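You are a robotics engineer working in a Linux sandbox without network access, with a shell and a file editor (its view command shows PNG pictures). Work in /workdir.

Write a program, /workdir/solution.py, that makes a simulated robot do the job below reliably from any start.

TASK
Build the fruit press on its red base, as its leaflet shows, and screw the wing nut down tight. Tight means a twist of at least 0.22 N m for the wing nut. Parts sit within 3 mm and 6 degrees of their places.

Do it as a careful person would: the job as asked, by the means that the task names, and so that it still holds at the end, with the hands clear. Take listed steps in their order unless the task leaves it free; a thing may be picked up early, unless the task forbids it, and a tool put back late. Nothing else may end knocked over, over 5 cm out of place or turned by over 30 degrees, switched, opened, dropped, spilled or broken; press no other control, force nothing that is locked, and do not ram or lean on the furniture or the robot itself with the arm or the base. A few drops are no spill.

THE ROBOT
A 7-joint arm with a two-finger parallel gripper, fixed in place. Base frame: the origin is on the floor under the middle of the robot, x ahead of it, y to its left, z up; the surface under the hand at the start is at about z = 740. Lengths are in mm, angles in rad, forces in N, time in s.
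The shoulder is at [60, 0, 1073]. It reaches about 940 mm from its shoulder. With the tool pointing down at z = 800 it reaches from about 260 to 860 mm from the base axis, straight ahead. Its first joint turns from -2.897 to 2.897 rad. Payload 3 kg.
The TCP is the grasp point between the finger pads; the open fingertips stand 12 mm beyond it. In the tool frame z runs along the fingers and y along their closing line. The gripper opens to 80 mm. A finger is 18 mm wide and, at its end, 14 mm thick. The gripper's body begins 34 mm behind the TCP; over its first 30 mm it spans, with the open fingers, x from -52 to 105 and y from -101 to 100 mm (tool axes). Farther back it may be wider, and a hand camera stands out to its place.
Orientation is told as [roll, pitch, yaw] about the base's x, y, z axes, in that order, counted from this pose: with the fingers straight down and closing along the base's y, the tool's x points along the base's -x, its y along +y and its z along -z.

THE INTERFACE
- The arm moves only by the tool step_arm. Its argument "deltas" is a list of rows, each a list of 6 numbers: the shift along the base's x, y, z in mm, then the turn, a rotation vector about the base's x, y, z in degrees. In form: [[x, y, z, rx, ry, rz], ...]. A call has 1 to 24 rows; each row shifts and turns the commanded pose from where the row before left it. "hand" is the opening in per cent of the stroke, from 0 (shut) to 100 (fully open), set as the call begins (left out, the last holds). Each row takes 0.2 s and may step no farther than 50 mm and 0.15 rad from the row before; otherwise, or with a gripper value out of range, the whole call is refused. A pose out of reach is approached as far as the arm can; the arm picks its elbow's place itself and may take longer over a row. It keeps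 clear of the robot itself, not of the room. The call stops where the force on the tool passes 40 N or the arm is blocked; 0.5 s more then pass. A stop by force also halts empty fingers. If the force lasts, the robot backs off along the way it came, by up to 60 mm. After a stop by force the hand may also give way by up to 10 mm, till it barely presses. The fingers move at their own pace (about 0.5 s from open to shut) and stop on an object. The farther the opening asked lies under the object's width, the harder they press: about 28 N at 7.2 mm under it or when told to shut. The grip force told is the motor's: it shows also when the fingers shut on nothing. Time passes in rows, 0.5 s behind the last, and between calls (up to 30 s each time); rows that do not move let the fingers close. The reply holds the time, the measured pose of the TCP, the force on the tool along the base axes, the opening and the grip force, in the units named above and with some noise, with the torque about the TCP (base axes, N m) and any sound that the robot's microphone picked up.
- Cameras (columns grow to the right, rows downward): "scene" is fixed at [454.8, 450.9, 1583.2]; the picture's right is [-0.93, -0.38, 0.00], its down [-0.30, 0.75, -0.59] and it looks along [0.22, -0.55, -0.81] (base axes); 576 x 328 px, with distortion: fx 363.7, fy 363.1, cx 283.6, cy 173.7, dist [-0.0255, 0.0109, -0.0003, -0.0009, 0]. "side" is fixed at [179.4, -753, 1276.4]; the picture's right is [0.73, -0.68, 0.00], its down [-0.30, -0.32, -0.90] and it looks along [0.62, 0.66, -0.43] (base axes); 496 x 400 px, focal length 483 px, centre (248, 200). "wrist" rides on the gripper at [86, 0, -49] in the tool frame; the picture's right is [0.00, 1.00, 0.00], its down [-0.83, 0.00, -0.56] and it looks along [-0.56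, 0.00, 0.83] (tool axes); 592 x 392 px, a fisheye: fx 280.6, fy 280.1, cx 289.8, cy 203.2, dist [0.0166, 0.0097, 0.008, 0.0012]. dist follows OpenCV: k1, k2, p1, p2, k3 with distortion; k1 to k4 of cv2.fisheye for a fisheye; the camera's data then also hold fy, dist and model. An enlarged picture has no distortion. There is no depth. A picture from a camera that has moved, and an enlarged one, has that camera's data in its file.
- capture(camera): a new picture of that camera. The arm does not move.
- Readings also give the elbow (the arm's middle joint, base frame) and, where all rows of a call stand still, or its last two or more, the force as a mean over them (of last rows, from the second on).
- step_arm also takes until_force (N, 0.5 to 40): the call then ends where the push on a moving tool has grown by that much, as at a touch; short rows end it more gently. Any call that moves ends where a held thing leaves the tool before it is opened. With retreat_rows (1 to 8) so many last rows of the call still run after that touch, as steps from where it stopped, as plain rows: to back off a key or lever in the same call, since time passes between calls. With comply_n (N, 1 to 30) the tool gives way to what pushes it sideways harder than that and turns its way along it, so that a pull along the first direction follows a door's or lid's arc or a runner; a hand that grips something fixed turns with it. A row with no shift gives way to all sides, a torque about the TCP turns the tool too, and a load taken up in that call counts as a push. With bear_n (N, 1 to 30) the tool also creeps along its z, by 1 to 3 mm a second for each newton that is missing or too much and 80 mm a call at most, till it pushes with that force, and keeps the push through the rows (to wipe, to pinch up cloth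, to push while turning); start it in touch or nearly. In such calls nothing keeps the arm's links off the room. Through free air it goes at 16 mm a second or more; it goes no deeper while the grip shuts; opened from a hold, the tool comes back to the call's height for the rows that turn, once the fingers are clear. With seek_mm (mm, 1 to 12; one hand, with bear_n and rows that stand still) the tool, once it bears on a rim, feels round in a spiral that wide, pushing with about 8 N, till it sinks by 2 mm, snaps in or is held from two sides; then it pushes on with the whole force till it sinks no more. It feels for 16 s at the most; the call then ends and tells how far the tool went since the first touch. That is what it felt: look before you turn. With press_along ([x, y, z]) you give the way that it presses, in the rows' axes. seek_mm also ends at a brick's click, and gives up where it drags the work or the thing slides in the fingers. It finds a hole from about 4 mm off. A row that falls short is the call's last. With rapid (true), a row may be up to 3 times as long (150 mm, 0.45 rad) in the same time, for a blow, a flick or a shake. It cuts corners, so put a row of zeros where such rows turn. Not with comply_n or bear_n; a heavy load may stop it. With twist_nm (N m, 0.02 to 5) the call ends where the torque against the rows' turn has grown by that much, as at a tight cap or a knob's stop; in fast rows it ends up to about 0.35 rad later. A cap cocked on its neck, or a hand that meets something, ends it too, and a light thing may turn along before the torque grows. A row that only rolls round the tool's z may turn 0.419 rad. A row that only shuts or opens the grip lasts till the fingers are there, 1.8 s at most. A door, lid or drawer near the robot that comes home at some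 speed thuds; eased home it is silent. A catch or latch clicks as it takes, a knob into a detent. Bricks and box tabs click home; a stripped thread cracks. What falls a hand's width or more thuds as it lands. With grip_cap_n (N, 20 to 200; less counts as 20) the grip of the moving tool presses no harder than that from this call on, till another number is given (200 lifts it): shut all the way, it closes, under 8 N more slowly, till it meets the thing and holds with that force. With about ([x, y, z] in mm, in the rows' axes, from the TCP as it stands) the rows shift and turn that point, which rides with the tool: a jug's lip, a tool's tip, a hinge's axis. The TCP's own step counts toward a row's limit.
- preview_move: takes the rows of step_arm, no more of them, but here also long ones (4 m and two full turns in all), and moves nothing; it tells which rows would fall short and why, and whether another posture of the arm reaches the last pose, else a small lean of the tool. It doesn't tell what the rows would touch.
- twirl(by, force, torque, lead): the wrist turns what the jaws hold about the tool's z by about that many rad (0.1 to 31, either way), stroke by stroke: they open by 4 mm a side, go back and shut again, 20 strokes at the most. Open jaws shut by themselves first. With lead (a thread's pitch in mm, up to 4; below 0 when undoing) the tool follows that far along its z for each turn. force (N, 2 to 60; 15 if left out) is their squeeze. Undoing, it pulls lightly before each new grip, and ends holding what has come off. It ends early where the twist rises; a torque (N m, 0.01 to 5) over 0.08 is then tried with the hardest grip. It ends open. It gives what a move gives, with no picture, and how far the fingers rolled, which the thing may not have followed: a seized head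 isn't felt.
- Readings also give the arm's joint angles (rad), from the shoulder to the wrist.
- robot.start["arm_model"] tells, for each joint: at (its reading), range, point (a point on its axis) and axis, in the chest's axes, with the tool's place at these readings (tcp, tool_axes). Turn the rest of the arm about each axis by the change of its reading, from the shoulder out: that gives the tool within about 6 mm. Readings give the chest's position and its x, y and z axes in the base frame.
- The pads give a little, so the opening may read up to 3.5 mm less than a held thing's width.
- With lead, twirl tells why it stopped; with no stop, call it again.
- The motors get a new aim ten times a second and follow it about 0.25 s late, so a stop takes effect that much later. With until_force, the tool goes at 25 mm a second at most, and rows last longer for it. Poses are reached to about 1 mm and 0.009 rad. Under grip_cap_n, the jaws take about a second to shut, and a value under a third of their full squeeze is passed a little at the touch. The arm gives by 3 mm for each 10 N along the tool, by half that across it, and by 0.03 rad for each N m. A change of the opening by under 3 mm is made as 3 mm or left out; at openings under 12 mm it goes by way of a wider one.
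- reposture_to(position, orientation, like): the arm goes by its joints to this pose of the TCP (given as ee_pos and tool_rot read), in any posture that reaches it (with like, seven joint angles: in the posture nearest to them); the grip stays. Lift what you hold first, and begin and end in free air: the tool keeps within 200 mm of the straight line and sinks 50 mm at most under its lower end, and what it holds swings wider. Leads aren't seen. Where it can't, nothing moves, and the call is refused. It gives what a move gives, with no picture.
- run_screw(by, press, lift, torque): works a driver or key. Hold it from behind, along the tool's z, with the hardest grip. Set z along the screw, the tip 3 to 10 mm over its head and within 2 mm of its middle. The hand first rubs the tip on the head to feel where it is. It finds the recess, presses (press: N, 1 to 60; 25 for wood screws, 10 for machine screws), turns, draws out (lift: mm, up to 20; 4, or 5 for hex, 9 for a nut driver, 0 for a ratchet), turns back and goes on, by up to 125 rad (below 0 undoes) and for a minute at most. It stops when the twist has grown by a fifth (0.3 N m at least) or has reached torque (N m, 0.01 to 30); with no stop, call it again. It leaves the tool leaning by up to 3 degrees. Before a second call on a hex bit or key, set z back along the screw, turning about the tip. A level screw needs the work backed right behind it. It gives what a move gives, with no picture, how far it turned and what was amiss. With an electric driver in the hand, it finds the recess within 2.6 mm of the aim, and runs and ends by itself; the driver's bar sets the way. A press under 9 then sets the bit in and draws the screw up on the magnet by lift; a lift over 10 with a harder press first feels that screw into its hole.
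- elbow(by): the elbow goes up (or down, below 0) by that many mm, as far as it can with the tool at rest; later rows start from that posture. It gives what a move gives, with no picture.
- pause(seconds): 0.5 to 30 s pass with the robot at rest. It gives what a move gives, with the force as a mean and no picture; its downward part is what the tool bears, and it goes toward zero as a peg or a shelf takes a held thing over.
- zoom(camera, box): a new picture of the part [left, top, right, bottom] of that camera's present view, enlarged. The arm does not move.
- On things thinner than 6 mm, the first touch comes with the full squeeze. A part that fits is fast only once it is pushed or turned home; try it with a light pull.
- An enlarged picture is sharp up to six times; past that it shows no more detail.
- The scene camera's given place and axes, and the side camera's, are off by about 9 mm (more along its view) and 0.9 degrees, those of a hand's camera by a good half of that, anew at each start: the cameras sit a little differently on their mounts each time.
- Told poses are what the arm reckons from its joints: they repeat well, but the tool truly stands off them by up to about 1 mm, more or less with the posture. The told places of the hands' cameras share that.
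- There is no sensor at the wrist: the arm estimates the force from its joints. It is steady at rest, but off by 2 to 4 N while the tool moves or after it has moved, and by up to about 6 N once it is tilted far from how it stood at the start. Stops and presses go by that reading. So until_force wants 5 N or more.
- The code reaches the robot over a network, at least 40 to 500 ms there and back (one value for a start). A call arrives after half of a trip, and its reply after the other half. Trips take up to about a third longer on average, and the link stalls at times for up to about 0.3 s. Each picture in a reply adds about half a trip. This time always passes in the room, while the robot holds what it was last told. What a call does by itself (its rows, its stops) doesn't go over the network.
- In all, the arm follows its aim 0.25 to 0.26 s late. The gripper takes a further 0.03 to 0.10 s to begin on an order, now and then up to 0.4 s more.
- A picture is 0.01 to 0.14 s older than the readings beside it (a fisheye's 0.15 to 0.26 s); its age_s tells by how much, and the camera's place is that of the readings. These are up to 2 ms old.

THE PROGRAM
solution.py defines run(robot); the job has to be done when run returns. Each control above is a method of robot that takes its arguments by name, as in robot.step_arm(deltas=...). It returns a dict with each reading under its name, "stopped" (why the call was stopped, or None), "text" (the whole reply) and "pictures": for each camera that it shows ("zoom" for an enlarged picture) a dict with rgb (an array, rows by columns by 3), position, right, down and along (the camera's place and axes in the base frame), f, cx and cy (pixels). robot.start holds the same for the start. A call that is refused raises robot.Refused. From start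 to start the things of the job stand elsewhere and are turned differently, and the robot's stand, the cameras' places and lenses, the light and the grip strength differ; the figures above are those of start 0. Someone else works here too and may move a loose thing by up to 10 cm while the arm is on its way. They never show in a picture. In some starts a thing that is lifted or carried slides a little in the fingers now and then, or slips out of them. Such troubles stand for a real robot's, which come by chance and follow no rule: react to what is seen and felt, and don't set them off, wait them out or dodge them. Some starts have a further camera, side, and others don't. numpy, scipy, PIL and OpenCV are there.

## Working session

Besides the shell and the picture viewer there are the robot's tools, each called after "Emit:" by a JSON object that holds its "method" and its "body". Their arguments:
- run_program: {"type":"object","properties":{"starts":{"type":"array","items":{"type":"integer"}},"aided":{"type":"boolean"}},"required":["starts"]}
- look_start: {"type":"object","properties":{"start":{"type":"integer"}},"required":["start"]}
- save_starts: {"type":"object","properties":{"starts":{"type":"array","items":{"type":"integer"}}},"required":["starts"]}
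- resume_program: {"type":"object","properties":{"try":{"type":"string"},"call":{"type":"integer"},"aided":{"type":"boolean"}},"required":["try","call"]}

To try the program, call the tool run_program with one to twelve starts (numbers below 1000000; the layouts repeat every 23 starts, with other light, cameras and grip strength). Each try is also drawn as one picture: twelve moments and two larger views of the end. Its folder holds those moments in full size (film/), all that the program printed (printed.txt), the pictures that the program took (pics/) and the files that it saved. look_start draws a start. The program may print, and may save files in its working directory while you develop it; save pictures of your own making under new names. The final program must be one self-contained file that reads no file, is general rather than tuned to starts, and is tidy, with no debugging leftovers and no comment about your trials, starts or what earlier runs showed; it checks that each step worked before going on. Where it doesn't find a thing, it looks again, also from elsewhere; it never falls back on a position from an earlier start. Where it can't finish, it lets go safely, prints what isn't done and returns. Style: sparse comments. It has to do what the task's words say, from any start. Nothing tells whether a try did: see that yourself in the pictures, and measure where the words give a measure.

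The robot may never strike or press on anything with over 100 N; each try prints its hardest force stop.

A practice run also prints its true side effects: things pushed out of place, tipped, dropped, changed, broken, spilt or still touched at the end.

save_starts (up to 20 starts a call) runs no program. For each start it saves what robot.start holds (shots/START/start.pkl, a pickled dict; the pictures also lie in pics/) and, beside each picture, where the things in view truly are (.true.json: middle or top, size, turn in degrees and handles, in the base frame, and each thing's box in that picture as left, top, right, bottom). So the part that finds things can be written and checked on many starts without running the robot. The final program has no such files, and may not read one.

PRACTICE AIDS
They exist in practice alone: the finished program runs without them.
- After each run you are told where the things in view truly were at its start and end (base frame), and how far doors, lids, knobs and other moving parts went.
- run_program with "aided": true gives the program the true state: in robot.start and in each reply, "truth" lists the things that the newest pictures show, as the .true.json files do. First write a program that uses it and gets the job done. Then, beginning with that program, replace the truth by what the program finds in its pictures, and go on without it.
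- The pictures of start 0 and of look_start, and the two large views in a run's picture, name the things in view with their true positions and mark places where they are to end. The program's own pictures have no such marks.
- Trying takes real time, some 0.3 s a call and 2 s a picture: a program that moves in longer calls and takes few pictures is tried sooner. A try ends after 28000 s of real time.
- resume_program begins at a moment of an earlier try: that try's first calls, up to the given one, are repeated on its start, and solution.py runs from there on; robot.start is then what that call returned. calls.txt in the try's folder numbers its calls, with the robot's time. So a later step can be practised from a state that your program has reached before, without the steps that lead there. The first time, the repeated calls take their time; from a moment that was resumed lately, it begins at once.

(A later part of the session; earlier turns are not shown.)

```bash
cd /workdir; cat src/c_parts.py src/d_arm.py
```

```text
# ---------------------------------------------------------------- the parts
# Heights count from a part's foot; seats, the spindle's tip and the pockets' rim from the table.

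@dataclass(eq=False)
class Kind:
    """shape is what shows from above when it stands; face, the points whose colour must lie within tints."""
    name: str
    radius: float
    height: float
    shape: np.ndarray
    face: np.ndarray
    tints: tuple
    edges: np.ndarray = None
    width: float = 0.
    grip_heights: tuple = ()
    seats: tuple = ()
    two_way: bool = False
    yaws: tuple = (0.,)
    least_score: float = .65

    def spot(self, view, centre, half, count=6):
        """The parts of this kind that the view shows standing round centre."""
        parts = []
        for score, p, yaw in view.search(self.shape, centre, half, self.yaws, count):
            if score > self.least_score and self.coloured([view], p[None], turn(yaw)[None])[0]:
                x, _ = fit([view], lambda x, _: placed(self.shape, level(x, p[2]), turn(x[2])),
                           [p[0], p[1], yaw], [2, 2, .1], (2, 1, 1))
                parts.append(Part(self, level(x, p[2]), x[2], score))
        return parts

    def feet(self, middles, axes):
        return middles - axes[..., 2] * self.height / 2

    def scores(self, views, middles, axes, every=2):
        def score(middles, axes):
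            edges = placed(self.edges[::every], self.feet(middles, axes), axes)
            return np.mean([view.agreement(facing(edges, view.eye)) for view in views], 0)
        return in_batches(score, middles, axes)

    def anchors(self, length):
        """The places and tangents on the part where a straight piece of edge of that length may lie."""
        if self is STAVE:
            return [(np.array([4.6, 10.6, z]), UP) for z in (1 + length / 2, 84 - length / 2) if 22 < length < 95]
        rims = HUB[:14:2] if self is NUT else self.edges[self.edges[:, 1] == 0]
        return [(edge[:3], edge[3:6]) for edge in rims if np.hypot(*edge[:2]) > max(10, length / 1.1)]

    def coloured(self, views, feet, axes):
        """Which of these poses show the part's colour in half of the views."""
        def share(feet, axes):
            (low, high), face = np.transpose(self.tints), placed(self.face[:, :3], feet, axes)
            return np.mean([((low < tints) & (tints < high)).all(1) for tints in (view.colours(face) for view in views)], 0)
        return in_batches(share, feet, axes) >= .5

    def possible(self, views, feet, axes, posts):
        """Which of these poses have the part's colour and don't run into the posts."""
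        def inside(feet, axes):
            beside, above = gaps(placed(self.face[2::4, :3], feet, axes), posts)
            return ((beside < -1) & (above < 1.5)).any(-1).mean(-1)
        return (in_batches(inside, feet, axes) < .35) & self.coloured(views, feet, axes)

    def find(self, views, low, high, posts):
        """The likeliest parts of this kind, in any pose, between two corners of space and outside the posts."""
        spins = Rotation.from_rotvec(np.outer(np.arange(0, 2 * np.pi, .18), [1, 0, 0])).as_matrix()
        middles, axes = [np.zeros((0, 3))], [np.zeros((0, 3, 3))]
        for place, along, length in ridges(views, low, high):
            for (anchor, tangent), sense in product(self.anchors(length), (1, -1)):
                axes.append(frame(along * sense) @ spins @ frame(tangent).T)
                middles.append(place + axes[-1] @ (UP * self.height / 2 - anchor))
        middles, axes = np.vstack(middles), np.vstack(axes)
        scores = self.scores(views, middles, axes) - (middles[:, 2] < low[2] + 3)
        best = np.argsort(-scores)[:8000]
        best = best[self.possible(views, self.feet(middles[best], axes[best]), axes[best], posts)]
        best = best[places_in_crowd(middles[best]) < 15][:300]
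        middles, axes, scores = middles[best], axes[best], scores[best]
        noise = np.random.default_rng(0)
        for step in np.geomspace(1, .25, 70 if len(best) else 0):
            moved = middles + noise.normal(0, step, middles.shape)
            turned = Rotation.from_rotvec(noise.normal(0, step / 17, middles.shape)).as_matrix() @ axes
            new = self.scores(views, moved, turned)
            better = new > scores
            middles[better], axes[better], scores[better] = moved[better], turned[better], new[better]
        parts = []
        for i in np.argsort(-scores):
            if len(parts) < 30 and all(np.linalg.norm(middles[i] - part.middle) > 4 for part in parts):
                parts.append(posed(self, middles[i], axes[i], scores[i]))
        return parts


@dataclass(eq=False)
class Part:
    """Its foot is at p; it is tipped by tilt toward yaw and turned by spin about its own axis."""
    kind: Kind
    p: np.ndarray
    yaw: float = 0.
    score: float = 0.
    tilt: float = 0.
    spin: float = 0.

    @property
    def axes(self):
        return turn(self.yaw, self.tilt) @ turn(self.spin)

    @property
    def middle(self):
        return self.p + self.axes[:, 2] * self.kind.height / 2

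    @property
    def edges(self):
        return placed(self.kind.edges, self.p, self.axes)

    def flipped(self):
        return replace(self, p=2 * self.middle - self.p, yaw=self.yaw + np.pi, tilt=np.pi - self.tilt, spin=-self.spin)

    def met_from(self, yaw, height):
        """The pose that the pads of a hand at that yaw give it as they shut at that height, and how far they right it."""
        ahead, left, up = self.axes[:, 2] @ turn(yaw)
        tilt = np.arctan2(ahead, up)
        own = turn(yaw, tilt).T @ self.axes
        foot = self.p + (self.axes[:, 2] - turn(yaw, tilt)[:, 2]) * min(height, self.kind.height)
        return Part(self.kind, foot, yaw, self.score, tilt, wrapped(np.arctan2(own[1, 0], own[0, 0]), np.pi)), abs(left)

    def agreement(self, views):
        return self.kind.scores(views, self.middle[None], self.axes[None], 1)[0]

    def shift_in(self, view):
        """How far the view shows the part from its place, or None if it isn't there."""
        shape, steps = facing(self.edges, view.eye), slab((-5, 5), (-5, 5), (0, 0), .4)
        scores = view.agreement(placed(shape, steps))
        x, share = fit([view], lambda x, _: placed(shape, level(x, 0)), steps[scores.argmax(), :2], [2, 2], (1, .7, .7))
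        dbg('last look', self.kind.name, x, round(scores.max(), 2), round(share, 2))  #dbg
        if scores.max() > .35:
            return level(x, 0) * (not self.tilt)

    def refined(self, views):
        """The pose that fits the views best; its score grows with the edges that they bear out."""
        kind, start = self.kind, self.axes

        def pose(x):
            axes = Rotation.from_rotvec(x[3:]).as_matrix() @ start
            return kind.feet(x[:3], axes), axes

        x, share = fit(views, lambda x, view: facing(placed(kind.edges, *pose(x)), view.eye),
                       np.r_[self.middle, 0, 0, 0], [3, 3, 3, .1, .1, .1], (2, 1.5, 1))
        part = posed(kind, x[:3], pose(x)[1])
        shown = np.mean([view.visible(facing(part.edges, view.eye)).mean() for view in views])
        part.score = (part.agreement(views) + share) / 2 * (shown / .7) ** .2
        return part

    def posts(self):
        """Upright cylinders that cover the part: x, y, radius, top."""
        kind = self.kind
        if self.tilt:
            return ([(x, y, 2 if kind is STAVE else 5, z + .5) for x, y, z in self.edges[:, :3]]
                    + [(x, y, 5, z + 4) for x, y, z in placed(kind.face[1:-1, :3], self.p, self.axes) if kind is STAVE])
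        if kind is STAVE:
            spots = [(0, y, 5) for y in (-6, 0, 6)]
        elif kind is NUT:
            spots = [(0, 0, 12.5)] + [(x, 0, 5) for x in (-24, -16, 16, 24)]
        elif kind is HOOP:
            spots = [(*point[:2], 10) for point in circle(46.5, 0, 30)]
        elif kind is RACK:
            spots = [(*place[:2], 23) for place in RACK_PLACES] + [(*point[:2], 7) for point in oblong(39, 88, 0, (8, 19))]
            spots += [(x, y, 7) for x, y in product((-40, 40), (-89, 89))]
        else:
            spots = [(0, 0, kind.radius)]
        return [(*(self.p + turn(self.yaw) @ [x, y, 0])[:2], radius, self.p[2] + kind.height) for x, y, radius in spots]


def gaps(points, posts):
    """How far each point lies beside and above each post."""
    return np.hypot(points[..., :1] - posts[:, 0], points[..., 1:2] - posts[:, 1]) - posts[:, 2], points[..., 2:] - posts[:, 3]


def places_in_crowd(points):
    """For each point, how many before it lie in the same 15 mm cell."""
    cells = points // 15 @ [1, 1e3, 1e6]
    return np.array([np.sum(cells[:i] == cell) for i, cell in enumerate(cells)])


def frame(along):
    across = np.cross(along, [.123, .456, .881])
    across /= np.linalg.norm(across)
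    return np.array([along, across, np.cross(along, across)]).T


def posed(kind, middle, axes, score=0.):
    if kind.two_way and axes[2, 2] < 0:
        axes = axes * [1, -1, -1]
    yaw, tilt = np.arctan2(axes[1, 2], axes[0, 2]), np.arccos(np.clip(axes[2, 2], -1, 1))
    own = turn(yaw, tilt).T @ axes
    return Part(kind, kind.feet(middle, axes), yaw, score, tilt, np.arctan2(own[1, 0], own[0, 0]))


def chamfered(radius, bore, height, c):
    upper = [(radius - c, height, 0, 0), (radius, height - c, 45, 90), (bore + c, height, 0, 0), (bore, height - c, -45, -45)]
    return upper + [(r, height - z, 180 - a, 180 - b) for r, z, a, b in upper]


def round_kind(name, radius, height, corners, face, tints, **more):
    edges = lathe(*corners)
    return Kind(name, radius, height, edges[edges[:, 8] == 1, :6], circle(*face), tints, edges, **more)


RED, GREY, WOOD = ((.35, 4), (-.3, .8)), ((-.15, .12), (-.2, .15)), ((0, .6), (.1, 1.6))
TIP, RIM, POCKET_RADIUS, POCKET_STEP = 162., 44.2, 46., np.pi / 5
RACK_FLOOR, POCKET_FLOOR, HOOP_WALL = 5.7, 29.5, 46.5
RACK_PLACES = [np.array([x, y, RACK_FLOOR]) for x in (-23, 23) for y in range(-76, 77, 38)]
POCKETS = np.vstack([placed(oblong(6.6, 12.6, RIM, (2, 4)), POCKET_RADIUS * heading(a), turn(a))
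                     for a in np.arange(10) * POCKET_STEP])
SPOUT = np.vstack([line([-77, 12 * s, 40], [-100, 7.5 * s, 40], 8) for s in (-1, 1)])
BASE_POSTS = (0, 0, 77, RIM), (-82, 0, 12, 40), (-93, 0, 9, 40), (0, 80, 13, 12), (0, -80, 13, 12), (0, 0, 5.5, TIP)
WING_TOPS = np.vstack([line([13 * s, y, 21], [28 * s, y, 21], 5) for s, y in product((-1, 1), (-3.7, 3.7))]
                      + [line([28 * s, -4, 21], [28 * s, 4, 21], 2) for s in (-1, 1)])
WINGS = np.array([edge for s in (-1, 1) for edge in box([20.1 * s, 0, 15.3], [8.1, 4.35, 5.6], (5, 2, 3)) if abs(edge[0]) > 13])
HUB = lathe((11.6, 22, 0, 90), (6.7, 22, 0, 0), (11.8, .3, 180, 90))
STAVE_TOP = np.vstack([oblong(4, 10, 85, (2, 7))] + [line([-4, y, 50], [-4, y, 84], 8) for y in (-11, 11)])
STAVE_FRONT = np.vstack([line([-4, y, 0], [-4, y, 70], 14) for y in (-11, 11)]
                        + [line([x, -9, z], [x, 9, z], n) for x, z, n in ((-5, 1, 14), (-5, 84, 5), (-4, 85, 8), (4, 85, 12))])

BASE = Kind('red base', 77, 45, np.vstack([POCKETS, circle(57, RIM), circle(36.9, RIM), circle(76, 40)]), circle(55, RIM), RED,
            yaws=np.arange(0, POCKET_STEP, .07), least_score=.55)
RACK = Kind('rack', 100, 20, np.vstack([placed(oblong(5, 10.5, 85, (1, 3)), p) for p in RACK_PLACES]
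                                       + [oblong(46, 95, 20, (14, 20))]), oblong(40, 85, 20), WOOD,
            yaws=np.arange(0, np.pi, .05), least_score=.4)
STAVE = Kind('stave', 9, 85, STAVE_TOP, line([0, 0, 0], [0, 0, 85], 20), WOOD, box([0, 0, 42.5], [4.6, 10.6, 42.1], (3, 7, 17)),
             22, (74, 62, 50, 35, 20), (POCKET_FLOOR,) * 10, True)
HOOP = round_kind('top hoop', 56.5, 13, [(55.8, 13, 0, 90), (37.1, 13, 0, 0), (56.3, 0, 180, 90)] + [(r, 0, 180, 180) for r in (36.7, 39.5, 53)],
                  (46, 13), RED, width=20, grip_heights=(17,), seats=(107,))
PLATE = round_kind('pressing plate', 35.5, 26, [(34.3, 12, 0, 90), (14, 26, 0, 0), (7.5, 26, 0, 0), (34.8, .3, 180, 90), (7.4, 0, 180, 180)],
                   (27, 12), ((.08, .6), (.03, .55)), width=30, grip_heights=(26,), seats=(46,))
STRAINER = round_kind('strainer', 34, 16, [(34, 2.5, 0, 90), (10.3, 16, 0, 0), (6.9, 16, 0, 0), (34, 0, 180, 90), (6.9, 0, 180, 180)],
                      (25, 2.5), GREY, width=22, grip_heights=(18,), seats=(30,))
BLOCK = round_kind('pressing block', 24, 24, chamfered(24, 7, 24, 1.5),
                   (16, 24), ((-.05, .35), (-.03, .65)), width=48, grip_heights=(19,), seats=(72, 96), two_way=True, least_score=.8)
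COLLAR = round_kind('thrust collar', 15, 9, chamfered(15, 6.75, 9, .8),
                    (11, 9), ((-.1, .5), (.45, 4)), width=30, grip_heights=(14,), seats=(120,), two_way=True)
NUT = Kind('wing nut', 29, 22, np.vstack([HUB[HUB[:, 8] == 1, :6], WING_TOPS]), circle(9, 22), ((-.3, .3), (-.3, .3)),
           np.vstack([HUB, WINGS]), 25, (17,), (129,), yaws=np.arange(0, np.pi, .13), least_score=.5)
RINGS = HOOP, PLATE, STRAINER, BLOCK, COLLAR, NUT
ORDER = [STRAINER] + [STAVE] * 10 + [PLATE, HOOP, BLOCK, BLOCK, COLLAR, NUT]


@dataclass
class Hold:
    """A part in the hand: upright at this pitch, its foot then at offset (ahead, left, up) from the TCP."""
    kind: Kind
    offset: np.ndarray
    pitch: float
    spin: float = 0.

    @property
    def by_wing(self):
        return self.kind is NUT and abs(self.offset[0]) > 15

    @property
    def width(self):
        if self.by_wing:
            return 8.7
        if self.kind is STAVE:
            return 22 * abs(np.cos(self.spin)) + 10 * abs(np.sin(self.spin))
        if self.kind is NUT and abs(self.spin) > 1:
            return 56.5
        return 71 if self.kind is PLATE and abs(self.pitch) > 1.8 else self.kind.width

    def tcp(self, foot, yaw, tilt=0.):
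        return foot - turn(yaw, tilt) @ self.offset

    def part(self, tcp, angles):
        tilt = angles[1] - self.pitch
        return Part(self.kind, tcp + turn(angles[0], tilt) @ self.offset, angles[0], 0., tilt, self.spin)

    def hang(self, pitch):
        """How far the part hangs under the TCP."""
        return -self.part(np.zeros(3), (0, pitch)).edges[:, 2].min()

    def measured(self, view):
        """The hold as the view shows it after any slide or swing between the pads, and the share of edges that agree."""
        kind, hand, start = self.kind, view.tool * [-1, 1, -1], np.r_[self.offset, self.pitch]
        plain = STAVE_FRONT if kind is STAVE else kind.shape
        usual = -.35 < self.pitch < 1.2 and not (kind is STAVE and self.spin)

        def model(x, _):
            axes = hand @ turn(0, -x[3])
            pose = view.tcp + axes @ x[:3], axes @ turn(self.spin)
            return placed(plain, *pose) if usual else facing(placed(kind.edges, *pose), view.eye)

        def odds(x):
            return -np.sum(np.log1p(((x - start) / [1.5, 9, 5, .1]) ** 2), -1) / 40

        slides = np.array(list(product(np.arange(-4, 4.1), [0], np.arange(-18, 2.5, .6), [0])))
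        guesses = []
        for swing in np.arange(-.4, .4, .7 / max(kind.height, kind.radius)):
            xs = start + slides + [0, 0, 0, swing]
            moves = slides[:, None, :3] @ (hand @ turn(0, -xs[0, 3])).T
            scores = view.agreement(model(start + [0, 0, 0, swing], view) + np.dstack([moves, 0 * moves])) + odds(xs)
            guesses.append((scores.max(), xs[scores.argmax()]))
        guesses = [start] + [x for _, x in sorted(guesses, key=lambda guess: -guess[0])[:3]]
        x, share = max((fit([view], model, x, [1, .5, 1.5, .03], (1.2, .8, .8)) for x in guesses),
                       key=lambda result: result[1] + odds(result[0]))
        return Hold(kind, np.array([x[0], self.offset[1], x[2]]), x[3], self.spin), share
# ---------------------------------------------------------------- the arm

class Arm:
    """p and angles are measured; aim is the commanded pose, round which they scatter from call to call."""

    def __init__(self, robot):
        self.robot = robot
        self.mount = np.zeros(6)
        self.read(robot.start)
        self.aim = np.r_[self.p, self.angles]
        picture = robot.capture(camera='wrist')['pictures']['wrist']
        self.lens = picture['f'], np.array([picture['cx'], picture['cy']]), picture['rgb'].shape[1::-1]

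    def read(self, reply):
        self.reply = reply
        self.p = np.array(reply['ee_pos'], float)
        self.opening = reply['opening']
        roll, pitch, yaw = reply['tool_rot']
        near = azimuth(self.p) - reply['joint angles'][6]
        self.angles = np.array([near + (yaw - near + np.pi) % (2 * np.pi) - np.pi, pitch, roll])

    def go(self, p, angles=None, opening=None, pace=45., twist=.14, rows=1, **options):
        """Moves straight to the pose, by at most pace mm and twist rad a row; tells whether it got there."""
        goal = np.r_[p, self.aim[3:] if angles is None else angles]
        way = goal - self.aim
        count = max(rows, int(max(np.linalg.norm(way[:3]) / pace, (abs(way[3]) + np.hypot(*way[4:])) / twist)) + 1)
        poses = np.linspace(self.aim, goal, count + 1)
        if opening is not None:
            options['hand'] = float(np.clip(opening / .8, 0, 100))
        for i in range(0, count, 24):
            piece = poses[i:i + 25]
            self.read(self.robot.step_arm(deltas=deltas(piece), **options))
            note(self, deltas(piece), options)  #dbg
            off = np.r_[self.p, self.angles] - piece[-1]
            short = 'short by' in self.reply['text']
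            arrived = not (short or self.reply['stopped'])
            self.aim = piece[-1] + off * (.2 if arrived and np.linalg.norm(off[:3]) < 1.3 and 'bear_n' not in options else 1)
            if 'left the tool' in self.reply['text']:
                raise Missed('it slipped out of the fingers')
            if not (arrived or short or options.keys() & {'until_force', 'twist_nm', 'bear_n'}):
                raise Missed('the hand ran into something')
            if not arrived:
                return False
        return True

    def reposture(self):
        yaw = float(azimuth(self.p))
        self.read(self.robot.reposture_to(position=self.p.tolist(), orientation=[0, 0, yaw], like=[yaw, -.2, 0, 2.1, 0, 1.25, 0]))
        self.aim = np.r_[self.p, self.angles]
        dbg('repostured', self.aim, self.reply['joint angles'])  #dbg

    def could_go(self, stops):
        """Whether the arm's joints can follow a way through these poses."""
        corners = [self.aim] + [np.r_[stop] for stop in stops]
        poses = [self.aim] + [pose for a, b in zip(corners, corners[1:]) for pose in np.linspace(a, b, 4)[1:]]
        text = self.robot.preview_move(deltas=deltas(poses))['text']
        if 'short' in text: dbg('preview', text[:300])  #dbg
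        return 'fall short' not in text

    def shift(self, way, **options):
        return self.go(self.aim[:3] + way, **options)

    def rise(self, z, **options):
        return self.p[2] > z - 1 or self.go(level(self.aim, z), **options)

    def feel_in(self, top, depth, enough, asides):
        """Lowers the TCP from top by depth; where it touches before it has sunk enough, tries again a little aside."""
        for aside in asides:
            start = top + turn(self.aim[3]) @ np.r_[aside, 0]
            self.go(start)
            if self.go(start - UP * depth, pace=3, until_force=7) or self.p[2] < top[2] - enough:
                return True
            dbg('touched %.1f of %.1f' % (top[2] - self.p[2], depth), np.array(aside))  #dbg
            self.go(start)
        return False

    def grip(self, opening):
        self.shift(0, opening=opening, rows=2)

    def view(self, target, radius):
        """An enlarged wrist picture of the ball of that radius round target."""
        self.shift(0)
        f, middle, size = self.lens
        axes = tool_axes(self.angles)
        q = (target - self.p - axes @ CAMERA_AT) @ axes @ CAMERA_AXES
        side = np.hypot(q[0], q[1]) + 1e-9
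        half = np.clip(f * np.arctan(radius / np.linalg.norm(q)), 50, 170)
        centre = np.clip(middle + f * np.arctan2(side, q[2]) * q[:2] / side, half, np.array(size) - half)
        reply = self.robot.zoom(camera='wrist', box=np.r_[centre - half, centre + half].round(2).tolist())
        keep(self, reply, target, radius)  #dbg
        return View(reply['pictures']['zoom'], self.p, self.opening, self.mount)


def deltas(poses):
    return [np.r_[b[:3] - a[:3], Rotation.from_matrix(turn(*b[3:]) @ turn(*a[3:]).T).as_rotvec(degrees=True)].tolist()
            for a, b in zip(poses, poses[1:])]


def wrist(p, angles):
    """The place and axes of the last joint but one."""
    along = tool_axes(angles)[:, 2]
    across = np.cross(along, SHOULDER - p)
    across /= np.linalg.norm(across)
    back = np.cross(across, along)
    return p - 207 * along + 88 * back, np.array([along, back, across]).T


def stretch(p, angles):
    """How far the wrist is beyond its easy reach; the arm is straight 12 mm beyond."""
    return np.linalg.norm(wrist(p, angles)[0] - SHOULDER) - 706


def in_reach(p, angles, beyond=0):
    return -456 < stretch(p, angles) < beyond and apart(p, SHOULDER) > 230


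def reachable(p, angles, beyond=0):
    return in_reach(p, angles, beyond) and YAW_RANGE[0] - .03 <= angles[0] - azimuth(p) <= YAW_RANGE[1] + .03


def strain(p, yaw):
    """A cost for the wrist's twist; it grows fast near the ends of its range."""
    twist = yaw - azimuth(p)
    return .4 * abs(twist) + 20 * max(abs(twist - np.mean(YAW_RANGE)) - 2.55, 0)


BODY = np.vstack([slab((-19, 19), (-101, 101), (-34, -34)), slab((-32, 32), (-101, 101), (-52, -52)),
                  slab((-53, -30), (-14, 14), (-46.5, -46.5)), slab((75, 107), (-25, 25), (-44, -44)),
                  slab((32, 75), (-25, 25), (-58, -58)), slab((-53, 107), (-25, 25), (-85, -85), 12),
                  slab((-35, 35), (-101, 101), (-100, -100), 14)] + [circle(52, z, 30)[:, :3] for z in range(-240, -119, 30)])
WRIST = np.vstack([circle(55, z, 32)[:, :3] for z in range(-50, 131, 12)])
FINGER = np.vstack([slab((-9, 9), (0, thickness), (z, z), 4.5)
                    for z, thickness in ((12, 14), (2, 15.5), (-7.5, 18), (-16, 22), (-25, 25), (-33, 28))])


def hand_points(p, angles, opening):
    """Points on the hand's body, its fingers and the wrist."""
    finger = FINGER + [0, opening / 2, 0]
    hand = np.vstack([BODY, finger, finger * [1, -1, 1]]) @ tool_axes(angles).T + p
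    return np.vstack([hand, placed(WRIST, *wrist(p, angles))])


def dip(pitch):
    """How far the lowest corner of the fingertips hangs under the TCP."""
    return 12 * abs(np.cos(pitch)) + 9 * abs(np.sin(pitch))


def sag(pitch):
    """How high over a flat top the TCP has to stay."""
    return max(dip(pitch) + 1.5, 8 - (BODY @ tool_axes((0, pitch, 0))[2]).min())
```

```bash
cd /workdir; cat src/e_bench.py
```

```text
# ---------------------------------------------------------------- the bench: what lies where, and safe ways over it

class Bench:
    """The bench's own axes are those of the base, whose spout points to the front edge."""

    def __init__(self, arm):
        self.arm = arm
        self.table = 740.
        self.base = self.rack = None
        self.base_posts, self.loose, self.placed = [], [], []

    def on_base(self, height):
        return self.base.p + UP * height

    def local(self, p):
        return (p - self.base.p) @ self.base.axes

    def drawn_back(self, p, most):
        """p, moved toward the front edge till it is at most that far behind the base."""
        return p - heading(self.base.yaw) * max(self.local(p)[0] - most, 0)

    def in_work_area(self, p, margin=0):
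        x, y, _ = self.local(p)
        return margin - 330 < x < 190 - margin and abs(y) < 545 - margin

    def at_hand(self, kind):
        return [part for part in self.loose if part.kind is kind]

    def wanted(self, kind):
        return ORDER[len(self.placed):].count(kind)

    def seats(self, kind):
        """The places where the next part of this kind may sit."""
        if kind is not STAVE:
            return [Part(kind, self.on_base(kind.seats[-self.wanted(kind)]))]
        pockets = [Part(STAVE, self.on_base(POCKET_FLOOR) + POCKET_RADIUS * heading(angle), angle)
                   for angle in self.base.yaw + np.arange(10) * POCKET_STEP]
        return [pocket for pocket in pockets if all(apart(pocket.p, part.p) > 5 for part in self.placed)]

    def slots(self):
        return [Part(STAVE, self.rack.p + self.rack.axes @ place, self.rack.yaw) for place in RACK_PLACES]

    # ------------------------------------------------------------ keeping clear

    def posts(self, skip=(), base=True):
        """Everything known to stand on the table, as upright cylinders: x, y, radius, top."""
        parts = [part for part in [self.rack] + self.loose + self.placed if part and part not in skip]
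        return np.array(self.base_posts * base + [post for part in parts for post in part.posts()]).reshape(-1, 4)

    @staticmethod
    def near_gaps(points, posts):
        low, high = points.min(0) - 20, points.max(0) + 20
        near = ((posts[:, :2] + posts[:, 2:3] > low[:2]) & (posts[:, :2] - posts[:, 2:3] < high[:2])).all(1)
        posts = posts[near & (posts[:, 3] > low[2])]
        return gaps(points[points[:, 2] < posts[:, 3].max(initial=0) + 20], posts)

    def room(self, p, angles, opening, posts):
        """The gap, up to 20 mm, between the hand and the posts or the stands, which lean behind the base."""
        if self.base is None:
            return 20.
        points = hand_points(p, angles, opening)
        x, y, z = self.local(points).T
        gap = np.maximum(np.minimum(165 + .55 * z, 205 + np.maximum(190 - np.abs(y), 0)) - x, z - 290).min(initial=20)
        beside, above = self.near_gaps(points, posts)
        return np.where((beside > 0) & (above > 0), np.hypot(beside, above), np.maximum(beside, above)).min(initial=gap)

    def lowest(self, p, angles, opening, posts, margin=1.2):
        """The lowest TCP height, over p or at it, that leaves the hand free."""
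        beside, above = self.near_gaps(hand_points(p, angles, opening), posts)
        return max(p[2] + margin - above[beside < margin].min(initial=margin), self.table + sag(angles[1]))

    def openness(self, points, posts):
        """How far the points lie on the whole, up to 60 mm, from the posts and from the bounds of easy reach."""
        x, y, _ = self.local(points).T
        out = apart(points.T, SHOULDER)
        return np.min([gaps(points, posts)[0].min(1), 150 - x, 270 + x, 500 - np.abs(y), 810 - out, out - 270, 0 * x + 60], 0).mean()

    def aloft(self, p, height, turns):
        """A place high over p, drawn back till the hand can take all these angles there."""
        q = level(p, max(p[2], self.table + height))
        if self.base is not None and q[2] < self.table + 320:
            q = self.drawn_back(q, 85)
        while apart(q, SHOULDER) > 450 and not all(in_reach(q, angles) for angles in turns):
            q -= 8 * heading(azimuth(q))
        return q

    def way(self, p, angles, hold=None):
        """The stops of a way over the top of everything, from the hand to a place above p."""
        ends = [(self.arm.p, self.arm.angles), (p, np.array(angles, float))]
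        mild = [np.array([a[0], np.clip(a[1], -.45, .45), 0]) for _, a in ends]
        pitches = [pitch for (_, a), b in zip(ends, mild) for pitch in np.linspace(a[1], b[1], 3)]
        height = TIP + 20 + max(max(sag(pitch), hold.hang(pitch) if hold else 0, 22) for pitch in pitches)
        leave, come = ([(level(q, max(q[2], self.table + TIP + 15 + sag(a[1]))), a), (self.aloft(q, height, [a]), a),
                        (self.aloft(q, height, [a, *np.linspace(*mild, 12)]), b)] for (q, a), b in zip(ends, mild))
        return leave + come[::-1]

    def route(self, p, angles, opening, hold):
        """The stops on the way to the pose; none if the hand is empty and the straight way is free."""
        arm, posts = self.arm, self.posts()
        n = int(max(np.linalg.norm(p - arm.p) / 20, np.abs(angles - arm.angles).max() / .15)) + 2
        straight = zip(np.linspace(arm.p, p, n), np.linspace(arm.angles, angles, n))
        width = max(arm.opening, opening or 0)
        if hold or not all(reachable(*pose) and self.room(*pose, width, posts) > 12 for pose in straight):
            return self.way(p, angles, hold)
        return []

    def travel(self, p, angles, opening=None, hold=None, **last_leg):
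        arm = self.arm
        for stop in self.route(p, angles, opening, hold):
            if np.abs((np.r_[stop] - arm.aim) / [3, 3, 3, .03, .03, .03]).max() > 1:
                if not arm.go(*stop, opening=opening) and np.linalg.norm(arm.p - stop[0]) > 10:
                    raise Missed('the hand was held up on its way')
        if not arm.go(p, angles, opening=opening, **last_leg):
            raise Missed('the hand did not get where it was sent')

    def unwind(self):
        """Brings the elbow back over the shoulder when it has wandered round to one side."""
        if abs(self.arm.reply['joint angles'][0] - azimuth(self.arm.p)) > 1.5:
            dbg('unwind', self.arm.reply['joint angles'])  #dbg
            yaw = azimuth(self.arm.p if self.base is None else self.base.p)
            self.travel(level(SHOULDER + 420 * heading(yaw), self.table + 400), (yaw, 0, 0))
            self.arm.reposture()

    def free_spots(self, hold, tilt, failed):
        """Poses of the hand that set the held part down on bare table, the best first."""
        posts, pitch, options = self.posts(), hold.pitch + tilt, []
        for x, y in product(range(-190, 61, 25), range(-380, 381, 40)):
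            p = self.base.p + self.base.axes @ [x, y, hold.hang(pitch)]
            space = gaps(p, posts)[0].min()
            if apart(p, SHOULDER) > 330 and space > 75:
                for yaw in azimuth(p) + np.arange(-3, 7) * np.pi / 6:
                    angles = yaw, pitch, 0.
                    if all(reachable(p + UP * up, angles) for up in (0, TIP + 60)):
                        cost = (apart(p, self.arm.p) + abs(apart(p, SHOULDER) - 500)) / 10 - min(space, 130) + 6 * abs(yaw - azimuth(p))
                        options.append((cost + 50 * sum(apart(p, old) < 60 for old in failed), p, angles))
        for _, p, angles in sorted(options, key=lambda option: option[0]):
            if self.room(p, angles, hold.width + 8, posts) > 15:
                yield p, angles

    # ------------------------------------------------------------ looking

    def look(self, target, radius, distance, yaw=None, lean=.2, aside=0., needed=True):
        """A view of target from that distance, as near to that yaw and lean from the upright as the arm can."""
        yaw = azimuth(target) if yaw is None else yaw
        posts = self.posts()
        self.unwind()
        options = product(np.arange(-8, 9) * .4, lean + np.arange(-2, 7) * .1, (0, 40, 80, -40, -80))
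        for swing, slant, back in sorted(options, key=lambda o: abs(o[0]) + 4 * abs(o[1] - lean) + abs(o[2]) / 30):
            angles = yaw + swing, SIGHT - slant, 0.
            p = target + turn(angles[0], -slant) @ [0, aside, distance + back] - tool_axes(angles) @ CAMERA_AT
            if (reachable(p, angles) and p[2] > self.table + 100 and self.room(p, angles, 80, posts) > 15
                    and self.arm.could_go(self.route(p, angles, 80, None) + [(p, angles)])):
                self.travel(p, angles, opening=80)
                return self.arm.view(target, radius)
        if needed:
            raise Missed('there is no place to look from')

    def look_about(self, target, radius, distance):
        return [view for swing, lean in ((0, .05), (-1.3, .45), (0, .6), (1.3, .45))
                if (view := self.look(target, radius, distance, azimuth(target) + swing, lean, needed=False))]

    def find_base(self):
        """Looks for the base, first where the scene camera points."""
        self.base, self.base_posts = None, []
        eye, along = (np.array(self.arm.robot.start['pictures']['scene'][key]) for key in ('position', 'along'))
        aim = eye + along * (self.table - eye[2]) / along[2]
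        around = [level(SHOULDER + r * heading(a), self.table) for r in (400, 620) for a in np.arange(-5, 6) * .4]
        for target in sorted(around, key=lambda p: apart(p, aim))[:12]:
            view = self.look(target, 230, 440, needed=False)
            for guess in BASE.spot(view, target, 240, 1) if view else []:
                if self.find_spout(guess) and self.calibrate():
                    return
                self.base, self.base_posts = None, []
        raise GiveUp('the red base was not found')

    def find_spout(self, guess):
        view = self.look(guess.p + UP * RIM, 130, 400)
        for base in BASE.spot(view, guess.p, 40, 1):
            yaws = azimuth(base.p) + wrapped(base.yaw - azimuth(base.p), POCKET_STEP) + np.arange(-3, 4) * POCKET_STEP
            axes = np.array([turn(yaw) for yaw in yaws])
            redness = view.colours(placed(line([-80, 0, 38], [-98, 0, 38], 7)[:, :3], base.p, axes))[:, 0]
            scores = view.agreement(placed(SPOUT, base.p, axes)) + np.minimum(redness, 1)
            dbg('spout', np.degrees(yaws), scores)  #dbg
            self.base, self.base_posts = Part(BASE, base.p, yaws[scores.argmax()]), [(*base.p[:2], 15, self.table + TIP + 10)]
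        return self.base is not None

    def calibrate(self):
        """Fits the base's place and the camera's mount together to views from all round."""
        base, views, pixels = self.base, [], []
        for distance, swing, lean, aside in ((300, 0, .2, 0), (250, 0, .3, -170), (230, -1.5, .5, 0), (200, 0, .65, 0),
                                             (250, 0, .3, 170), (380, 1.2, .35, 0), (230, 1.5, .05, 0), (240, 2.8, .35, 0)):
            view = self.look(self.on_base(RIM), 85, distance, azimuth(base.p) + swing, lean, aside)
            sightings = [seen for z in range(-20, 21, 5) for seen in BASE.spot(view, base.p + UP * z, 32, 1)]
            if sightings:
                seen = max(sightings, key=lambda seen: seen.score)
                yaw = base.yaw + wrapped(seen.yaw - base.yaw, POCKET_STEP)
                x, share = fit([view], lambda x, _: placed(BASE.shape, x[:3], turn(x[3])), [*seen.p, yaw], [5, 5, 10, .1])
                dbg('base', x, round(seen.score, 2), round(share, 2))  #dbg
                if share > .55:
                    views.append(view)
                    pixels.append(view.pixels(placed(BASE.shape, x[:3], turn(x[3]))[:, :3]))
        if len(views) < 5:
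            return False

        def model(x, view):
            view.remount(x[4:])
            return placed(BASE.shape, x[:3], turn(x[3]))

        def misses(x):
            return np.concatenate([view.pixels(model(x, view)[:, :3]) - u for view, u in zip(views, pixels)]).ravel()

        x = least_squares(misses, np.r_[base.p, base.yaw, np.zeros(6)], loss='soft_l1').x
        x, share = fit(views, model, x, [5, 5, 5, .1, 5, 5, 5, 1, 1, 1], (2, 1.5, 1, 1, 1))
        dbg('calibrated', x, share, len(views))  #dbg
        self.base, self.arm.mount, self.table = Part(BASE, x[:3], x[3]), x[4:], x[2]
        self.base_posts = [(*(x[:3] + turn(x[3]) @ [ahead, left, 0])[:2], radius, self.table + top)
                           for ahead, left, radius, top in BASE_POSTS]
        return True

    def areas(self, aside=0):
        """The middles of views that cover the work area."""
        columns = np.array([-360, -120, 120, 360]) + aside
        rows = (30, columns), (-200 - abs(aside), columns[::-1])
        middles = [self.base.p + self.base.axes @ [x, y, 0] for x, ys in rows for y in ys]
        return [p + heading(azimuth(p)) * max(290 - apart(p, SHOULDER), 0) for p in middles]

    def take_stock(self, views):
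        """Keeps the best sightings that can be the rings still wanted; older knowledge fills the gaps."""
        sightings = [part for (view, centre), kind in product(views, RINGS) if self.wanted(kind)
                     for part in kind.spot(view, centre, 220) if apart(part.p, self.base.p) > 55 and self.in_work_area(part.p)]
        kept = []
        for parts in sightings, [part for part in self.loose if part.kind is not STAVE]:
            for part in sorted(parts, key=lambda part: (RINGS.index(part.kind), -part.score)):
                if (sum(other.kind is part.kind for other in kept) < self.wanted(part.kind)
                        and all(apart(part.p, other.p) > .6 * (part.kind.radius + other.kind.radius) for other in kept)):
                    kept.append(part)
        self.loose = kept + self.at_hand(STAVE)
        dbg('stock', [(p.kind.name.split()[-1], p.p[:2].round(1).tolist(), round(float(p.score), 2)) for p in kept])  #dbg

    def survey(self):
        """Looks over the work area for the rings and the rack, again from other places while some are missing."""
        for aside, swing in (0, 0), (90, .9), (-90, -.9):
            views = [(view, centre) for centre in self.areas(aside)
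                     if (view := self.look(centre, 210, 420, azimuth(centre) + swing, needed=False))]
            self.take_stock(views)
            racks = [rack for view, centre in views if self.rack is None for rack in RACK.spot(view, centre, 220)]
            for guess in sorted(racks, key=lambda rack: -rack.score)[:3]:
                if self.rack is None:
                    self.measure_rack(guess)
            if len(self.loose) == len(ORDER):
                return
        if self.rack is None:
            raise GiveUp('the rack of staves was not found')

    def measure_rack(self, guess):
        for rack in RACK.spot(self.look(guess.p + UP * 55, 125, 350), guess.p, 90, 1):
            dbg('rack', rack.p, rack.yaw, rack.score)  #dbg
            if rack.score > .5:
                self.rack = rack
                self.loose += self.slots()

    def follow_rack(self):
        """Finds the rack again, with the staves that it still holds; tells whether it had been moved."""
        rack = self.rack
        places = {stave: (stave.p - rack.p) @ rack.axes for stave in self.at_hand(STAVE)}
        places = {stave: place for stave, place in places.items() if (np.abs(place) < [46, 95, 30]).all() and not stave.tilt}
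        tops = [placed(oblong(5, 10.5, 85, (1, 3)), place) for place in places.values()]
        kind = replace(RACK, shape=np.vstack(tops + [oblong(46, 95, 20, (14, 20))]), yaws=rack.yaw + np.arange(-1.2, 1.2, .04))
        for seen in kind.spot(self.look(rack.p + UP * 40, 210, 420), rack.p, 130, 1):
            dbg('rack again', seen.p - rack.p, seen.yaw - rack.yaw, seen.score)  #dbg
            if seen.score > .5 and apart(seen.p, rack.p) + 80 * abs(seen.yaw - rack.yaw) > 3:
                for stave, place in places.items():
                    stave.p, stave.yaw = seen.p + seen.axes @ place, stave.yaw + seen.yaw - rack.yaw
                rack.p, rack.yaw = seen.p, seen.yaw
                return True
        return False

    def search(self, kind, where):
        """Looks for a lost part in any pose, first round where, then all over the work area."""
        doubtful = []
        for centre in [level(where, self.table)] + sorted(self.areas(), key=lambda centre: apart(centre, where)):
            centre = self.drawn_back(centre, 80)
            views, posts = self.look_about(centre + UP * 20, 190, 380), self.posts(base=False)
            if len(views) < 2:
                continue
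            guesses = [replace(home, score=home.agreement(views)) for home in self.seats(kind) + self.slots() * (kind is STAVE)]
            guesses += kind.spot(views[0], centre, 200) if kind in RINGS else []
            guesses += kind.find(views, centre - [200, 200, 2], centre + [200, 200, TIP + 10], posts)
            tried = []
            for guess in guesses:
                if (len(tried) < 3 and guess.score > .5 and self.plausible(guess, views)
                        and all(np.linalg.norm(guess.middle - other.middle) > 25 for other in tried)):
                    tried.append(guess)
                    part = self.examine(guess)
                    if part and part.score > (.62 if kind is STAVE else .7):
                        return part
                    doubtful += [part] if part else []
        if not doubtful:
            raise GiveUp(f'the {kind.name} was not found')
        return max(doubtful, key=lambda part: part.score)

    def plausible(self, part, views):
        points = part.edges[:, :3]
        resting = np.maximum(*gaps(points, self.posts())).min() < 6 or points[:, 2].min() < self.table + 6
        double = any(np.linalg.norm(part.middle - known.middle) < 15 and known.agreement(views) > part.agreement(views)
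                     for known in self.at_hand(part.kind))
        return (self.in_work_area(part.middle) and points[:, 2].min() > self.table - 4 and resting and not double
                and part.kind.possible(views, part.p[None], part.axes[None], self.posts(base=False))[0])

    def examine(self, guess):
        """The part near the guess as close views show it, or None."""
        kind, middle = guess.kind, guess.middle
        reach = max(kind.radius, kind.height / 2) + 25
        views = self.look_about(middle, reach, 230)
        if len(views) < 2:
            return None
        low = np.maximum(middle - reach, [-np.inf, -np.inf, self.table - 2])
        guesses = [guess] + kind.find(views, low, middle + reach, self.posts(base=False))[:4]
        guesses += [] if kind.two_way else [guess.flipped() for guess in guesses[:2]]
        parts = [part for part in (guess.refined(views) for guess in guesses) if self.plausible(part, views)]
        part = max(parts, key=lambda part: part.score, default=None)
        dbg('examined', kind.name, middle, [(p.middle.round(1).tolist(), round(float(p.tilt), 2), round(float(p.score), 2)) for p in sorted(parts, key=lambda p: -p.score)[:3]])  #dbg
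        if part is None or part.score < .5:
            return None
        if part.tilt < min(.12, 2.5 / kind.radius):
            foot = part.p + (part.axes[:, 2] - UP) * kind.height
            return Part(kind, level(foot, self.table) if foot[2] < self.table + 3 else foot, part.yaw + part.spin, part.score)
        return part
```

```bash
cd /workdir; sed -n 1,300p src/f_job.py
```

```text
# ---------------------------------------------------------------- the job

PITCHES = 0., -.1, .1, -.2, .2, -.3, .3, -.45, .45, -.6, .6, .7, .8, .95, 1.1
LEAD, THREAD_START, TIGHT = 1.75 / (2 * np.pi), 139., .6
ROUND_ABOUT = [(0, 0)] + [tuple(r * heading(a)[:2]) for r in (1.6, 3.2) for a in np.arange(6) * 1.05 + r]


def fits_at_once(hold):
    """Whether a ring held so can go straight over the spindle."""
    return hold.kind is not STAVE and -.25 < hold.pitch < .85 and not hold.by_wing


def resting_tilt(hold):
    """The tilt in which the hand can set the held part down: upright if it can, else on its side, else None."""
    for tilt in (0., -np.sign(hold.pitch) * np.pi / 2)[:1 if hold.kind in (STRAINER, NUT) else 2]:
        pitch = hold.pitch + tilt
        if abs(pitch) < 1.02 and (hold.kind is STAVE and tilt or hold.hang(pitch) > sag(pitch) - 1.5):
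            return tilt


class Press:
    def __init__(self, robot):
        self.arm = Arm(robot)
        self.bench = Bench(self.arm)
        self.hold = self.lost = self.hemmed_in = None
        self.failed_grips, self.failed_spots = [], []
        self.nut_height, self.nut_aside, self.tight = THREAD_START + 1, np.zeros(3), False

    def build(self):
        tries = Counter()
        load_state(self)  #dbg
        while not self.tight:
            task = self.to_do()[0]
            tries[task] += 1
            if tries[task] > 30:
                raise GiveUp(f'{task} failed again and again')
            save_state(self)  #dbg
            try:
                self.next_step()
            except (Missed, self.arm.robot.Refused) as why:
                print(f'{task}: {why}; trying again')
                dbg('MISSED', task, why)  #dbg

    def to_do(self):
        names = [kind.name + f' {ORDER[:i + 1].count(kind)}' * (len(kind.seats) > 1) for i, kind in enumerate(ORDER)]
        return ['finding the parts'] * (self.bench.rack is None) + names[len(self.bench.placed):] + ['tightening the wing nut']

    def next_step(self):
        arm, bench = self.arm, self.bench
        if self.hold:
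            arm.grip(0)
            if not self.holds():
                self.hold, self.lost = None, (self.hold.kind, arm.p)
        arm.rise(bench.table + CLEAR)
        if not self.hold:
            bench.unwind()
        if bench.rack is None:
            arm.rise(bench.table + 330)
            bench.find_base()
            bench.survey()
        elif self.hold:
            self.set_down()
        elif self.lost:
            self.find_again(*self.lost)
        elif len(bench.placed) == len(ORDER):
            self.tighten()
        elif bench.placed or not self.clear_base():
            kind = ORDER[len(bench.placed)]
            if not bench.at_hand(kind):
                self.lost = kind, bench.base.p
            elif kind is STAVE:
                self.fit_stave()
            else:
                self.fit_ring(kind)

    def clear_base(self):
        """Picks up a ring that the basket would hem in, to be set down elsewhere; tells whether there was one."""
        bench = self.bench
        basket = [(*bench.base.p[:2], HOOP.radius, bench.table + HOOP.seats[0] + HOOP.height)]
        for part in bench.loose:
            if part.kind not in (STAVE, STRAINER) and apart(part.p, bench.base.p) < 190:
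                later = self.plan_grip(part, np.vstack([bench.posts(skip=[part]), basket]))
                if not (later and fits_at_once(later[0]) and later[-1] > 4) and (grip := self.plan_grip(part)):
                    self.fetch(part, *grip)
                    return True
        return False

    def find_again(self, kind, where):
        """Finds a lost part; it may have fallen into its seat."""
        bench = self.bench
        seats = bench.seats(kind)
        if kind in RINGS and kind is not NUT and apart(where, bench.base.p) < 60 and self.sits(seats[0]):
            part = seats[0]
        else:
            part = bench.search(kind, where)
        dbg('found', kind.name, part.p, part.yaw, part.tilt, part.spin, part.score)  #dbg
        for seat in seats:
            if apart(part.p, seat.p) < 7 and abs(part.p[2] - seat.p[2]) < (16 if kind is NUT else 3.5) and part.tilt < .15:
                bench.placed.append(seat)
                break
        else:
            bench.loose.append(part)
        self.lost = None

    def withdraw(self):
        """Sets down whatever the hand still holds and lifts it clear."""
        arm = self.arm
        try:
            if self.hold:
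                self.set_down()
        except (GiveUp, Missed):
            if self.holds():
                arm.go(level(arm.p, self.bench.table + sag(arm.angles[1])), until_force=7)
                arm.grip(arm.opening + 8)
        arm.rise(self.bench.table + 260)

    # ------------------------------------------------------------ in the hand

    def holds(self):
        return -3.5 < self.arm.opening - self.hold.width < 2

    def inspect(self):
        """Measures how the part now sits in the fingers."""
        arm, hold = self.arm, self.hold
        if not self.holds():
            raise Missed('it is no longer in the fingers')
        middle = hold.part(arm.p, arm.angles).middle
        seen, share = hold.measured(arm.view(middle, max(hold.kind.radius + 18, hold.kind.height * .7)))
        dbg('held', hold.kind.name, seen.offset - hold.offset, '%.1f deg %.2f' % (57.3 * (seen.pitch - hold.pitch), share))  #dbg
        if share > .5:
            self.hold = seen
        return self.hold

    def release(self, by):
        if not self.holds():
            raise Missed('it is no longer in the fingers')
        self.hold = None
        self.arm.grip(self.arm.opening + by)
        self.arm.shift(UP * 16, pace=8)
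        self.arm.rise(self.bench.table + CLEAR)

    def set_down(self):
        """Sets the held part on a bare piece of table, to be taken anew from there."""
        arm, bench, tilt = self.arm, self.bench, resting_tilt(self.hold) or 0.
        for p, angles in islice(bench.free_spots(self.hold, tilt, self.failed_spots), 80):
            if arm.could_go(bench.way(p, angles, self.hold) + [(p, angles), (p - UP * 10, np.multiply(angles, [1, 1.08, 1]))]):
                break
        else:
            raise GiveUp('there is no free place to set a part down')
        dbg('set down', p, np.round(angles, 2), tilt)  #dbg
        self.failed_spots.append(p)
        bench.travel(p + UP * 45, angles, hold=self.hold)
        hold = self.hold if self.hold.kind is STAVE and abs(self.hold.pitch) > .5 else self.inspect()
        angles = angles[0], hold.pitch + tilt, 0.
        p[2] = bench.table + max(hold.hang(angles[1]) - .3, sag(angles[1]) - 1.5)
        arm.go(p + UP * 30, angles)
        if not arm.go(p, pace=3, until_force=7) and arm.p[2] > p[2] + (14 if arm.reply['stopped'] else 2):
            raise Missed('it could not be set down there')
        self.failed_spots.clear()
        part = hold.part(level(arm.p, bench.table + hold.hang(angles[1])), angles)
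        dbg('down at', arm.p[2] - p[2], part.p)  #dbg
        self.release(8)
        bench.loose.append(part if tilt else Part(part.kind, level(part.p, bench.table), part.yaw + part.spin, 1.))

    def insert(self, seat, yaw, mouth, hover, enough):
        """Lowers the held part through the height mouth, as near to its seat as the hand gets, and lets go."""
        arm, bench, mouth = self.arm, self.bench, level(seat.p, self.bench.table + mouth)
        bench.travel(self.hold.tcp(mouth + UP * hover, yaw), (yaw, self.hold.pitch, 0), hold=self.hold)
        for asides in ROUND_ABOUT[:1], ROUND_ABOUT[:7], ROUND_ABOUT:
            hold = self.inspect()
            angles, top = (yaw, hold.pitch, 0), hold.tcp(mouth + UP * 4, yaw)
            arm.go(top + UP * (hover - 4), angles)
            if not arm.go(top + UP * 6, until_force=10):
                break
            home = hold.tcp(seat.p + UP * (2 if seat.kind is STAVE else .5), yaw)
            depth = top[2] - bench.lowest(home, angles, hold.width + 4.5, bench.posts())
            if depth < min(4 + enough, 5.5):
                break
            if arm.feel_in(top, depth, min(4 + enough, depth - 1), asides):
                dbg('release', arm.p, '%.1f of %.1f' % (top[2] - 4 - arm.p[2], depth - 4))  #dbg
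                self.release(4.5)
                return
            arm.go(top + UP * (hover - 4))
        raise Missed('it does not go into its place')

    def sits(self, seat):
        """Whether a part shows in that seat, from here or from other sides."""
        kind, yaw = seat.kind, self.arm.angles[0]
        top = seat.p + UP * kind.height
        for swing in 0, 1.2, -1.2:
            if kind is STAVE and not swing:
                view = self.arm.view(top - UP * 10, 30)
            else:
                view = self.bench.look(top, kind.radius + 20, TIP + 130 - kind.seats[0], yaw + swing, .3)
            axes = turn(seat.yaw + np.pi * (np.cos(self.arm.angles[0] - seat.yaw) < 0))
            score = view.agreement(placed(kind.shape, seat.p + slab((-2, 2), (-2, 2), (0, 0), .4), axes)).max()
            dbg('seat', kind.name, round(score, 2))  #dbg
            if score > (.6 if kind is STAVE else .42):
                return True
        return False

    def check(self, seat):
        if not self.sits(seat):
            self.lost = seat.kind, seat.p
            raise Missed('it does not show in its place')
        self.bench.placed.append(seat)

    # ------------------------------------------------------------ taking a part in any pose

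    def grips(self, part):
        """The ways to hold the part: cost, hold, the part's pose as the hand meets it, and the hand's pitch."""
        kind = part.kind
        ends = [part, part.flipped()] if kind.two_way else [part]
        for end, yaw, height in product(ends, yaws_like(part.yaw, np.pi / 12, part.p), kind.grip_heights):
            pose, righted = end.met_from(yaw, height)
            skew = abs(pose.spin) * (kind is NUT) + abs(np.sin(2 * pose.spin)) * (kind is STAVE)
            if righted > .3 or kind is NUT and .45 < skew < 1.43 or kind is STAVE and not part.tilt and skew > .3:
                continue
            aheads = (0,) if kind is STAVE else (0, -5, 5, -24, 24) if kind is NUT and skew < .1 else (0, -5, 5)
            for pitch, ahead, aside in product(PITCHES, aheads, (-HOOP_WALL, HOOP_WALL) if kind is HOOP else (0,)):
                upright = wrapped(pitch - pose.tilt, 2 * np.pi)
                if kind is STAVE and (kind.height - height) * np.cos(upright) > 24 or kind.two_way and abs(upright) > 1.8:
                    continue
                up = height + dip(upright) - 12
                hold = Hold(kind, -np.array([ahead, aside, kind.height - up if abs(upright) > 1.8 else up]), upright, pose.spin)
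                tilt = resting_tilt(hold)
                if fits_at_once(hold) or tilt is not None:
                    detour = 0 if fits_at_once(hold) else 30 if tilt else 8
                    cost = 14 * abs(pitch) + 2 * skew + 40 * righted + 1.5 * min(abs(ahead), 8) + detour
                    yield cost + strain(part.p, yaw), hold, pose, pitch

    def plan_grip(self, part, posts=None):
        """The hold, the TCP's place, the hand's angles, the opening and the room of the best grip, or None."""
        bench, kind = self.bench, part.kind
        posts, best, least = bench.posts(skip=[part]) if posts is None else posts, None, np.inf
        for cost, hold, pose, pitch in sorted(self.grips(part), key=lambda grip: grip[0]):
            p, angles = hold.tcp(pose.p, pose.yaw, pose.tilt), (pose.yaw, pitch, 0.)
            cost += 3 * max(stretch(p, angles), 0)
            if cost >= least or not (reachable(p, angles, 10) and reachable(level(p, bench.table + CLEAR), angles)):
                continue
            outward = np.abs(bench.local(hand_points(p, angles, 0)[:len(BODY)])[:, 1]).max()
            failures = sum(np.abs((np.r_[p, angles] - old) / [15, 15, 15, .4, .2, 1]).max() < 1 for old in self.failed_grips)
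            for play in 16, 8:
                opening = min(hold.width + play, 80)
                raised = level(p, bench.lowest(p, angles, opening, posts, 1.5))
                if raised[2] - p[2] > 2.5 + (dip(pitch) * abs(np.sin(pose.tilt)) if kind is STAVE else 0):
                    continue
                room = bench.room(raised, angles, opening, posts)
                total = cost + 20 * failures + max(outward - 480, 0) / 15 + max(9 - room, 0) + (16 - play) / 8
                if room > 1.4 and total < least and self.arm.could_go(bench.way(raised, angles) + [(raised, angles)]):
                    held = replace(hold, offset=(pose.p - raised) @ turn(pose.yaw, pose.tilt))
                    best, least = (held, raised, angles, opening, room), total
        if best: dbg('grip', kind.name, round(least, 1), best[0].offset, round(best[0].pitch, 2), *(np.round(v, 2) for v in best[1:]))  #dbg
        return best

    def take(self, parts, insist=True):
        """Picks up one of the parts or, if none has a grip, makes room for one; tells whether it did either."""
        for part in parts:
            if grip := self.plan_grip(part):
                self.fetch(part, *grip)
                return True
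        return insist and any(self.drag_clear(part) or self.make_room(part) for part in parts)

    def in_the_way(self, part):
        """The other parts that keep the hand from gripping this one, or else from sliding it."""
        bench = self.bench
        movable = [other for other in bench.loose + bench.placed if other in bench.loose or other.kind is part.kind is STAVE]
        posts = bench.posts(skip=movable)
        if grip := self.plan_grip(part, posts):
            poses = [grip[1:4]]
        else:
            poses = [(p + shift * step, angles, 0) for p, angles, shift in islice(self.drags(part, posts), 1) for step in (0, .5, 1)]
        return [other for other in movable if other is not part and any(bench.room(*pose, np.array(other.posts())) < 2 for pose in poses)]

    def make_room(self, part):
        """Picks up a part that is in the way of this one; tells whether there was one."""
        bench = self.bench
        for other in self.in_the_way(part):
            if grip := self.plan_grip(other):
                dbg('make room', other.kind.name, other.p)  #dbg
                if other in bench.placed:
                    bench.placed.remove(other)
                    bench.loose.append(other)
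                self.hemmed_in = part
                self.fetch(other, *grip)
                return True
        return False

    def touches(self, part, posts):
        """The poses of the hand that put the shut fingertips on top of the part, the best first."""
        options = []
        for point in placed(part.kind.face[1::3, :3], part.p, part.axes) + 4 * UP:
            for yaw, pitch in product(yaws_like(part.yaw, np.pi / 8, point), PITCHES[:13:2] + PITCHES[3:11:2]):
                angles = yaw, pitch, 0.
                p = point - tool_axes(angles) @ [-9 * np.sign(pitch), 0, 12]
                if p[2] > self.bench.table + sag(pitch) and reachable(p, angles, 8) and self.bench.room(p, angles, 0, posts) > 1.5:
                    options.append((10 * abs(pitch) + strain(p, yaw) + apart(point, part.middle) / 6, p, angles))
        return [pose for _, *pose in sorted(options, key=lambda option: option[0])]

    def drags(self, part, posts):
```

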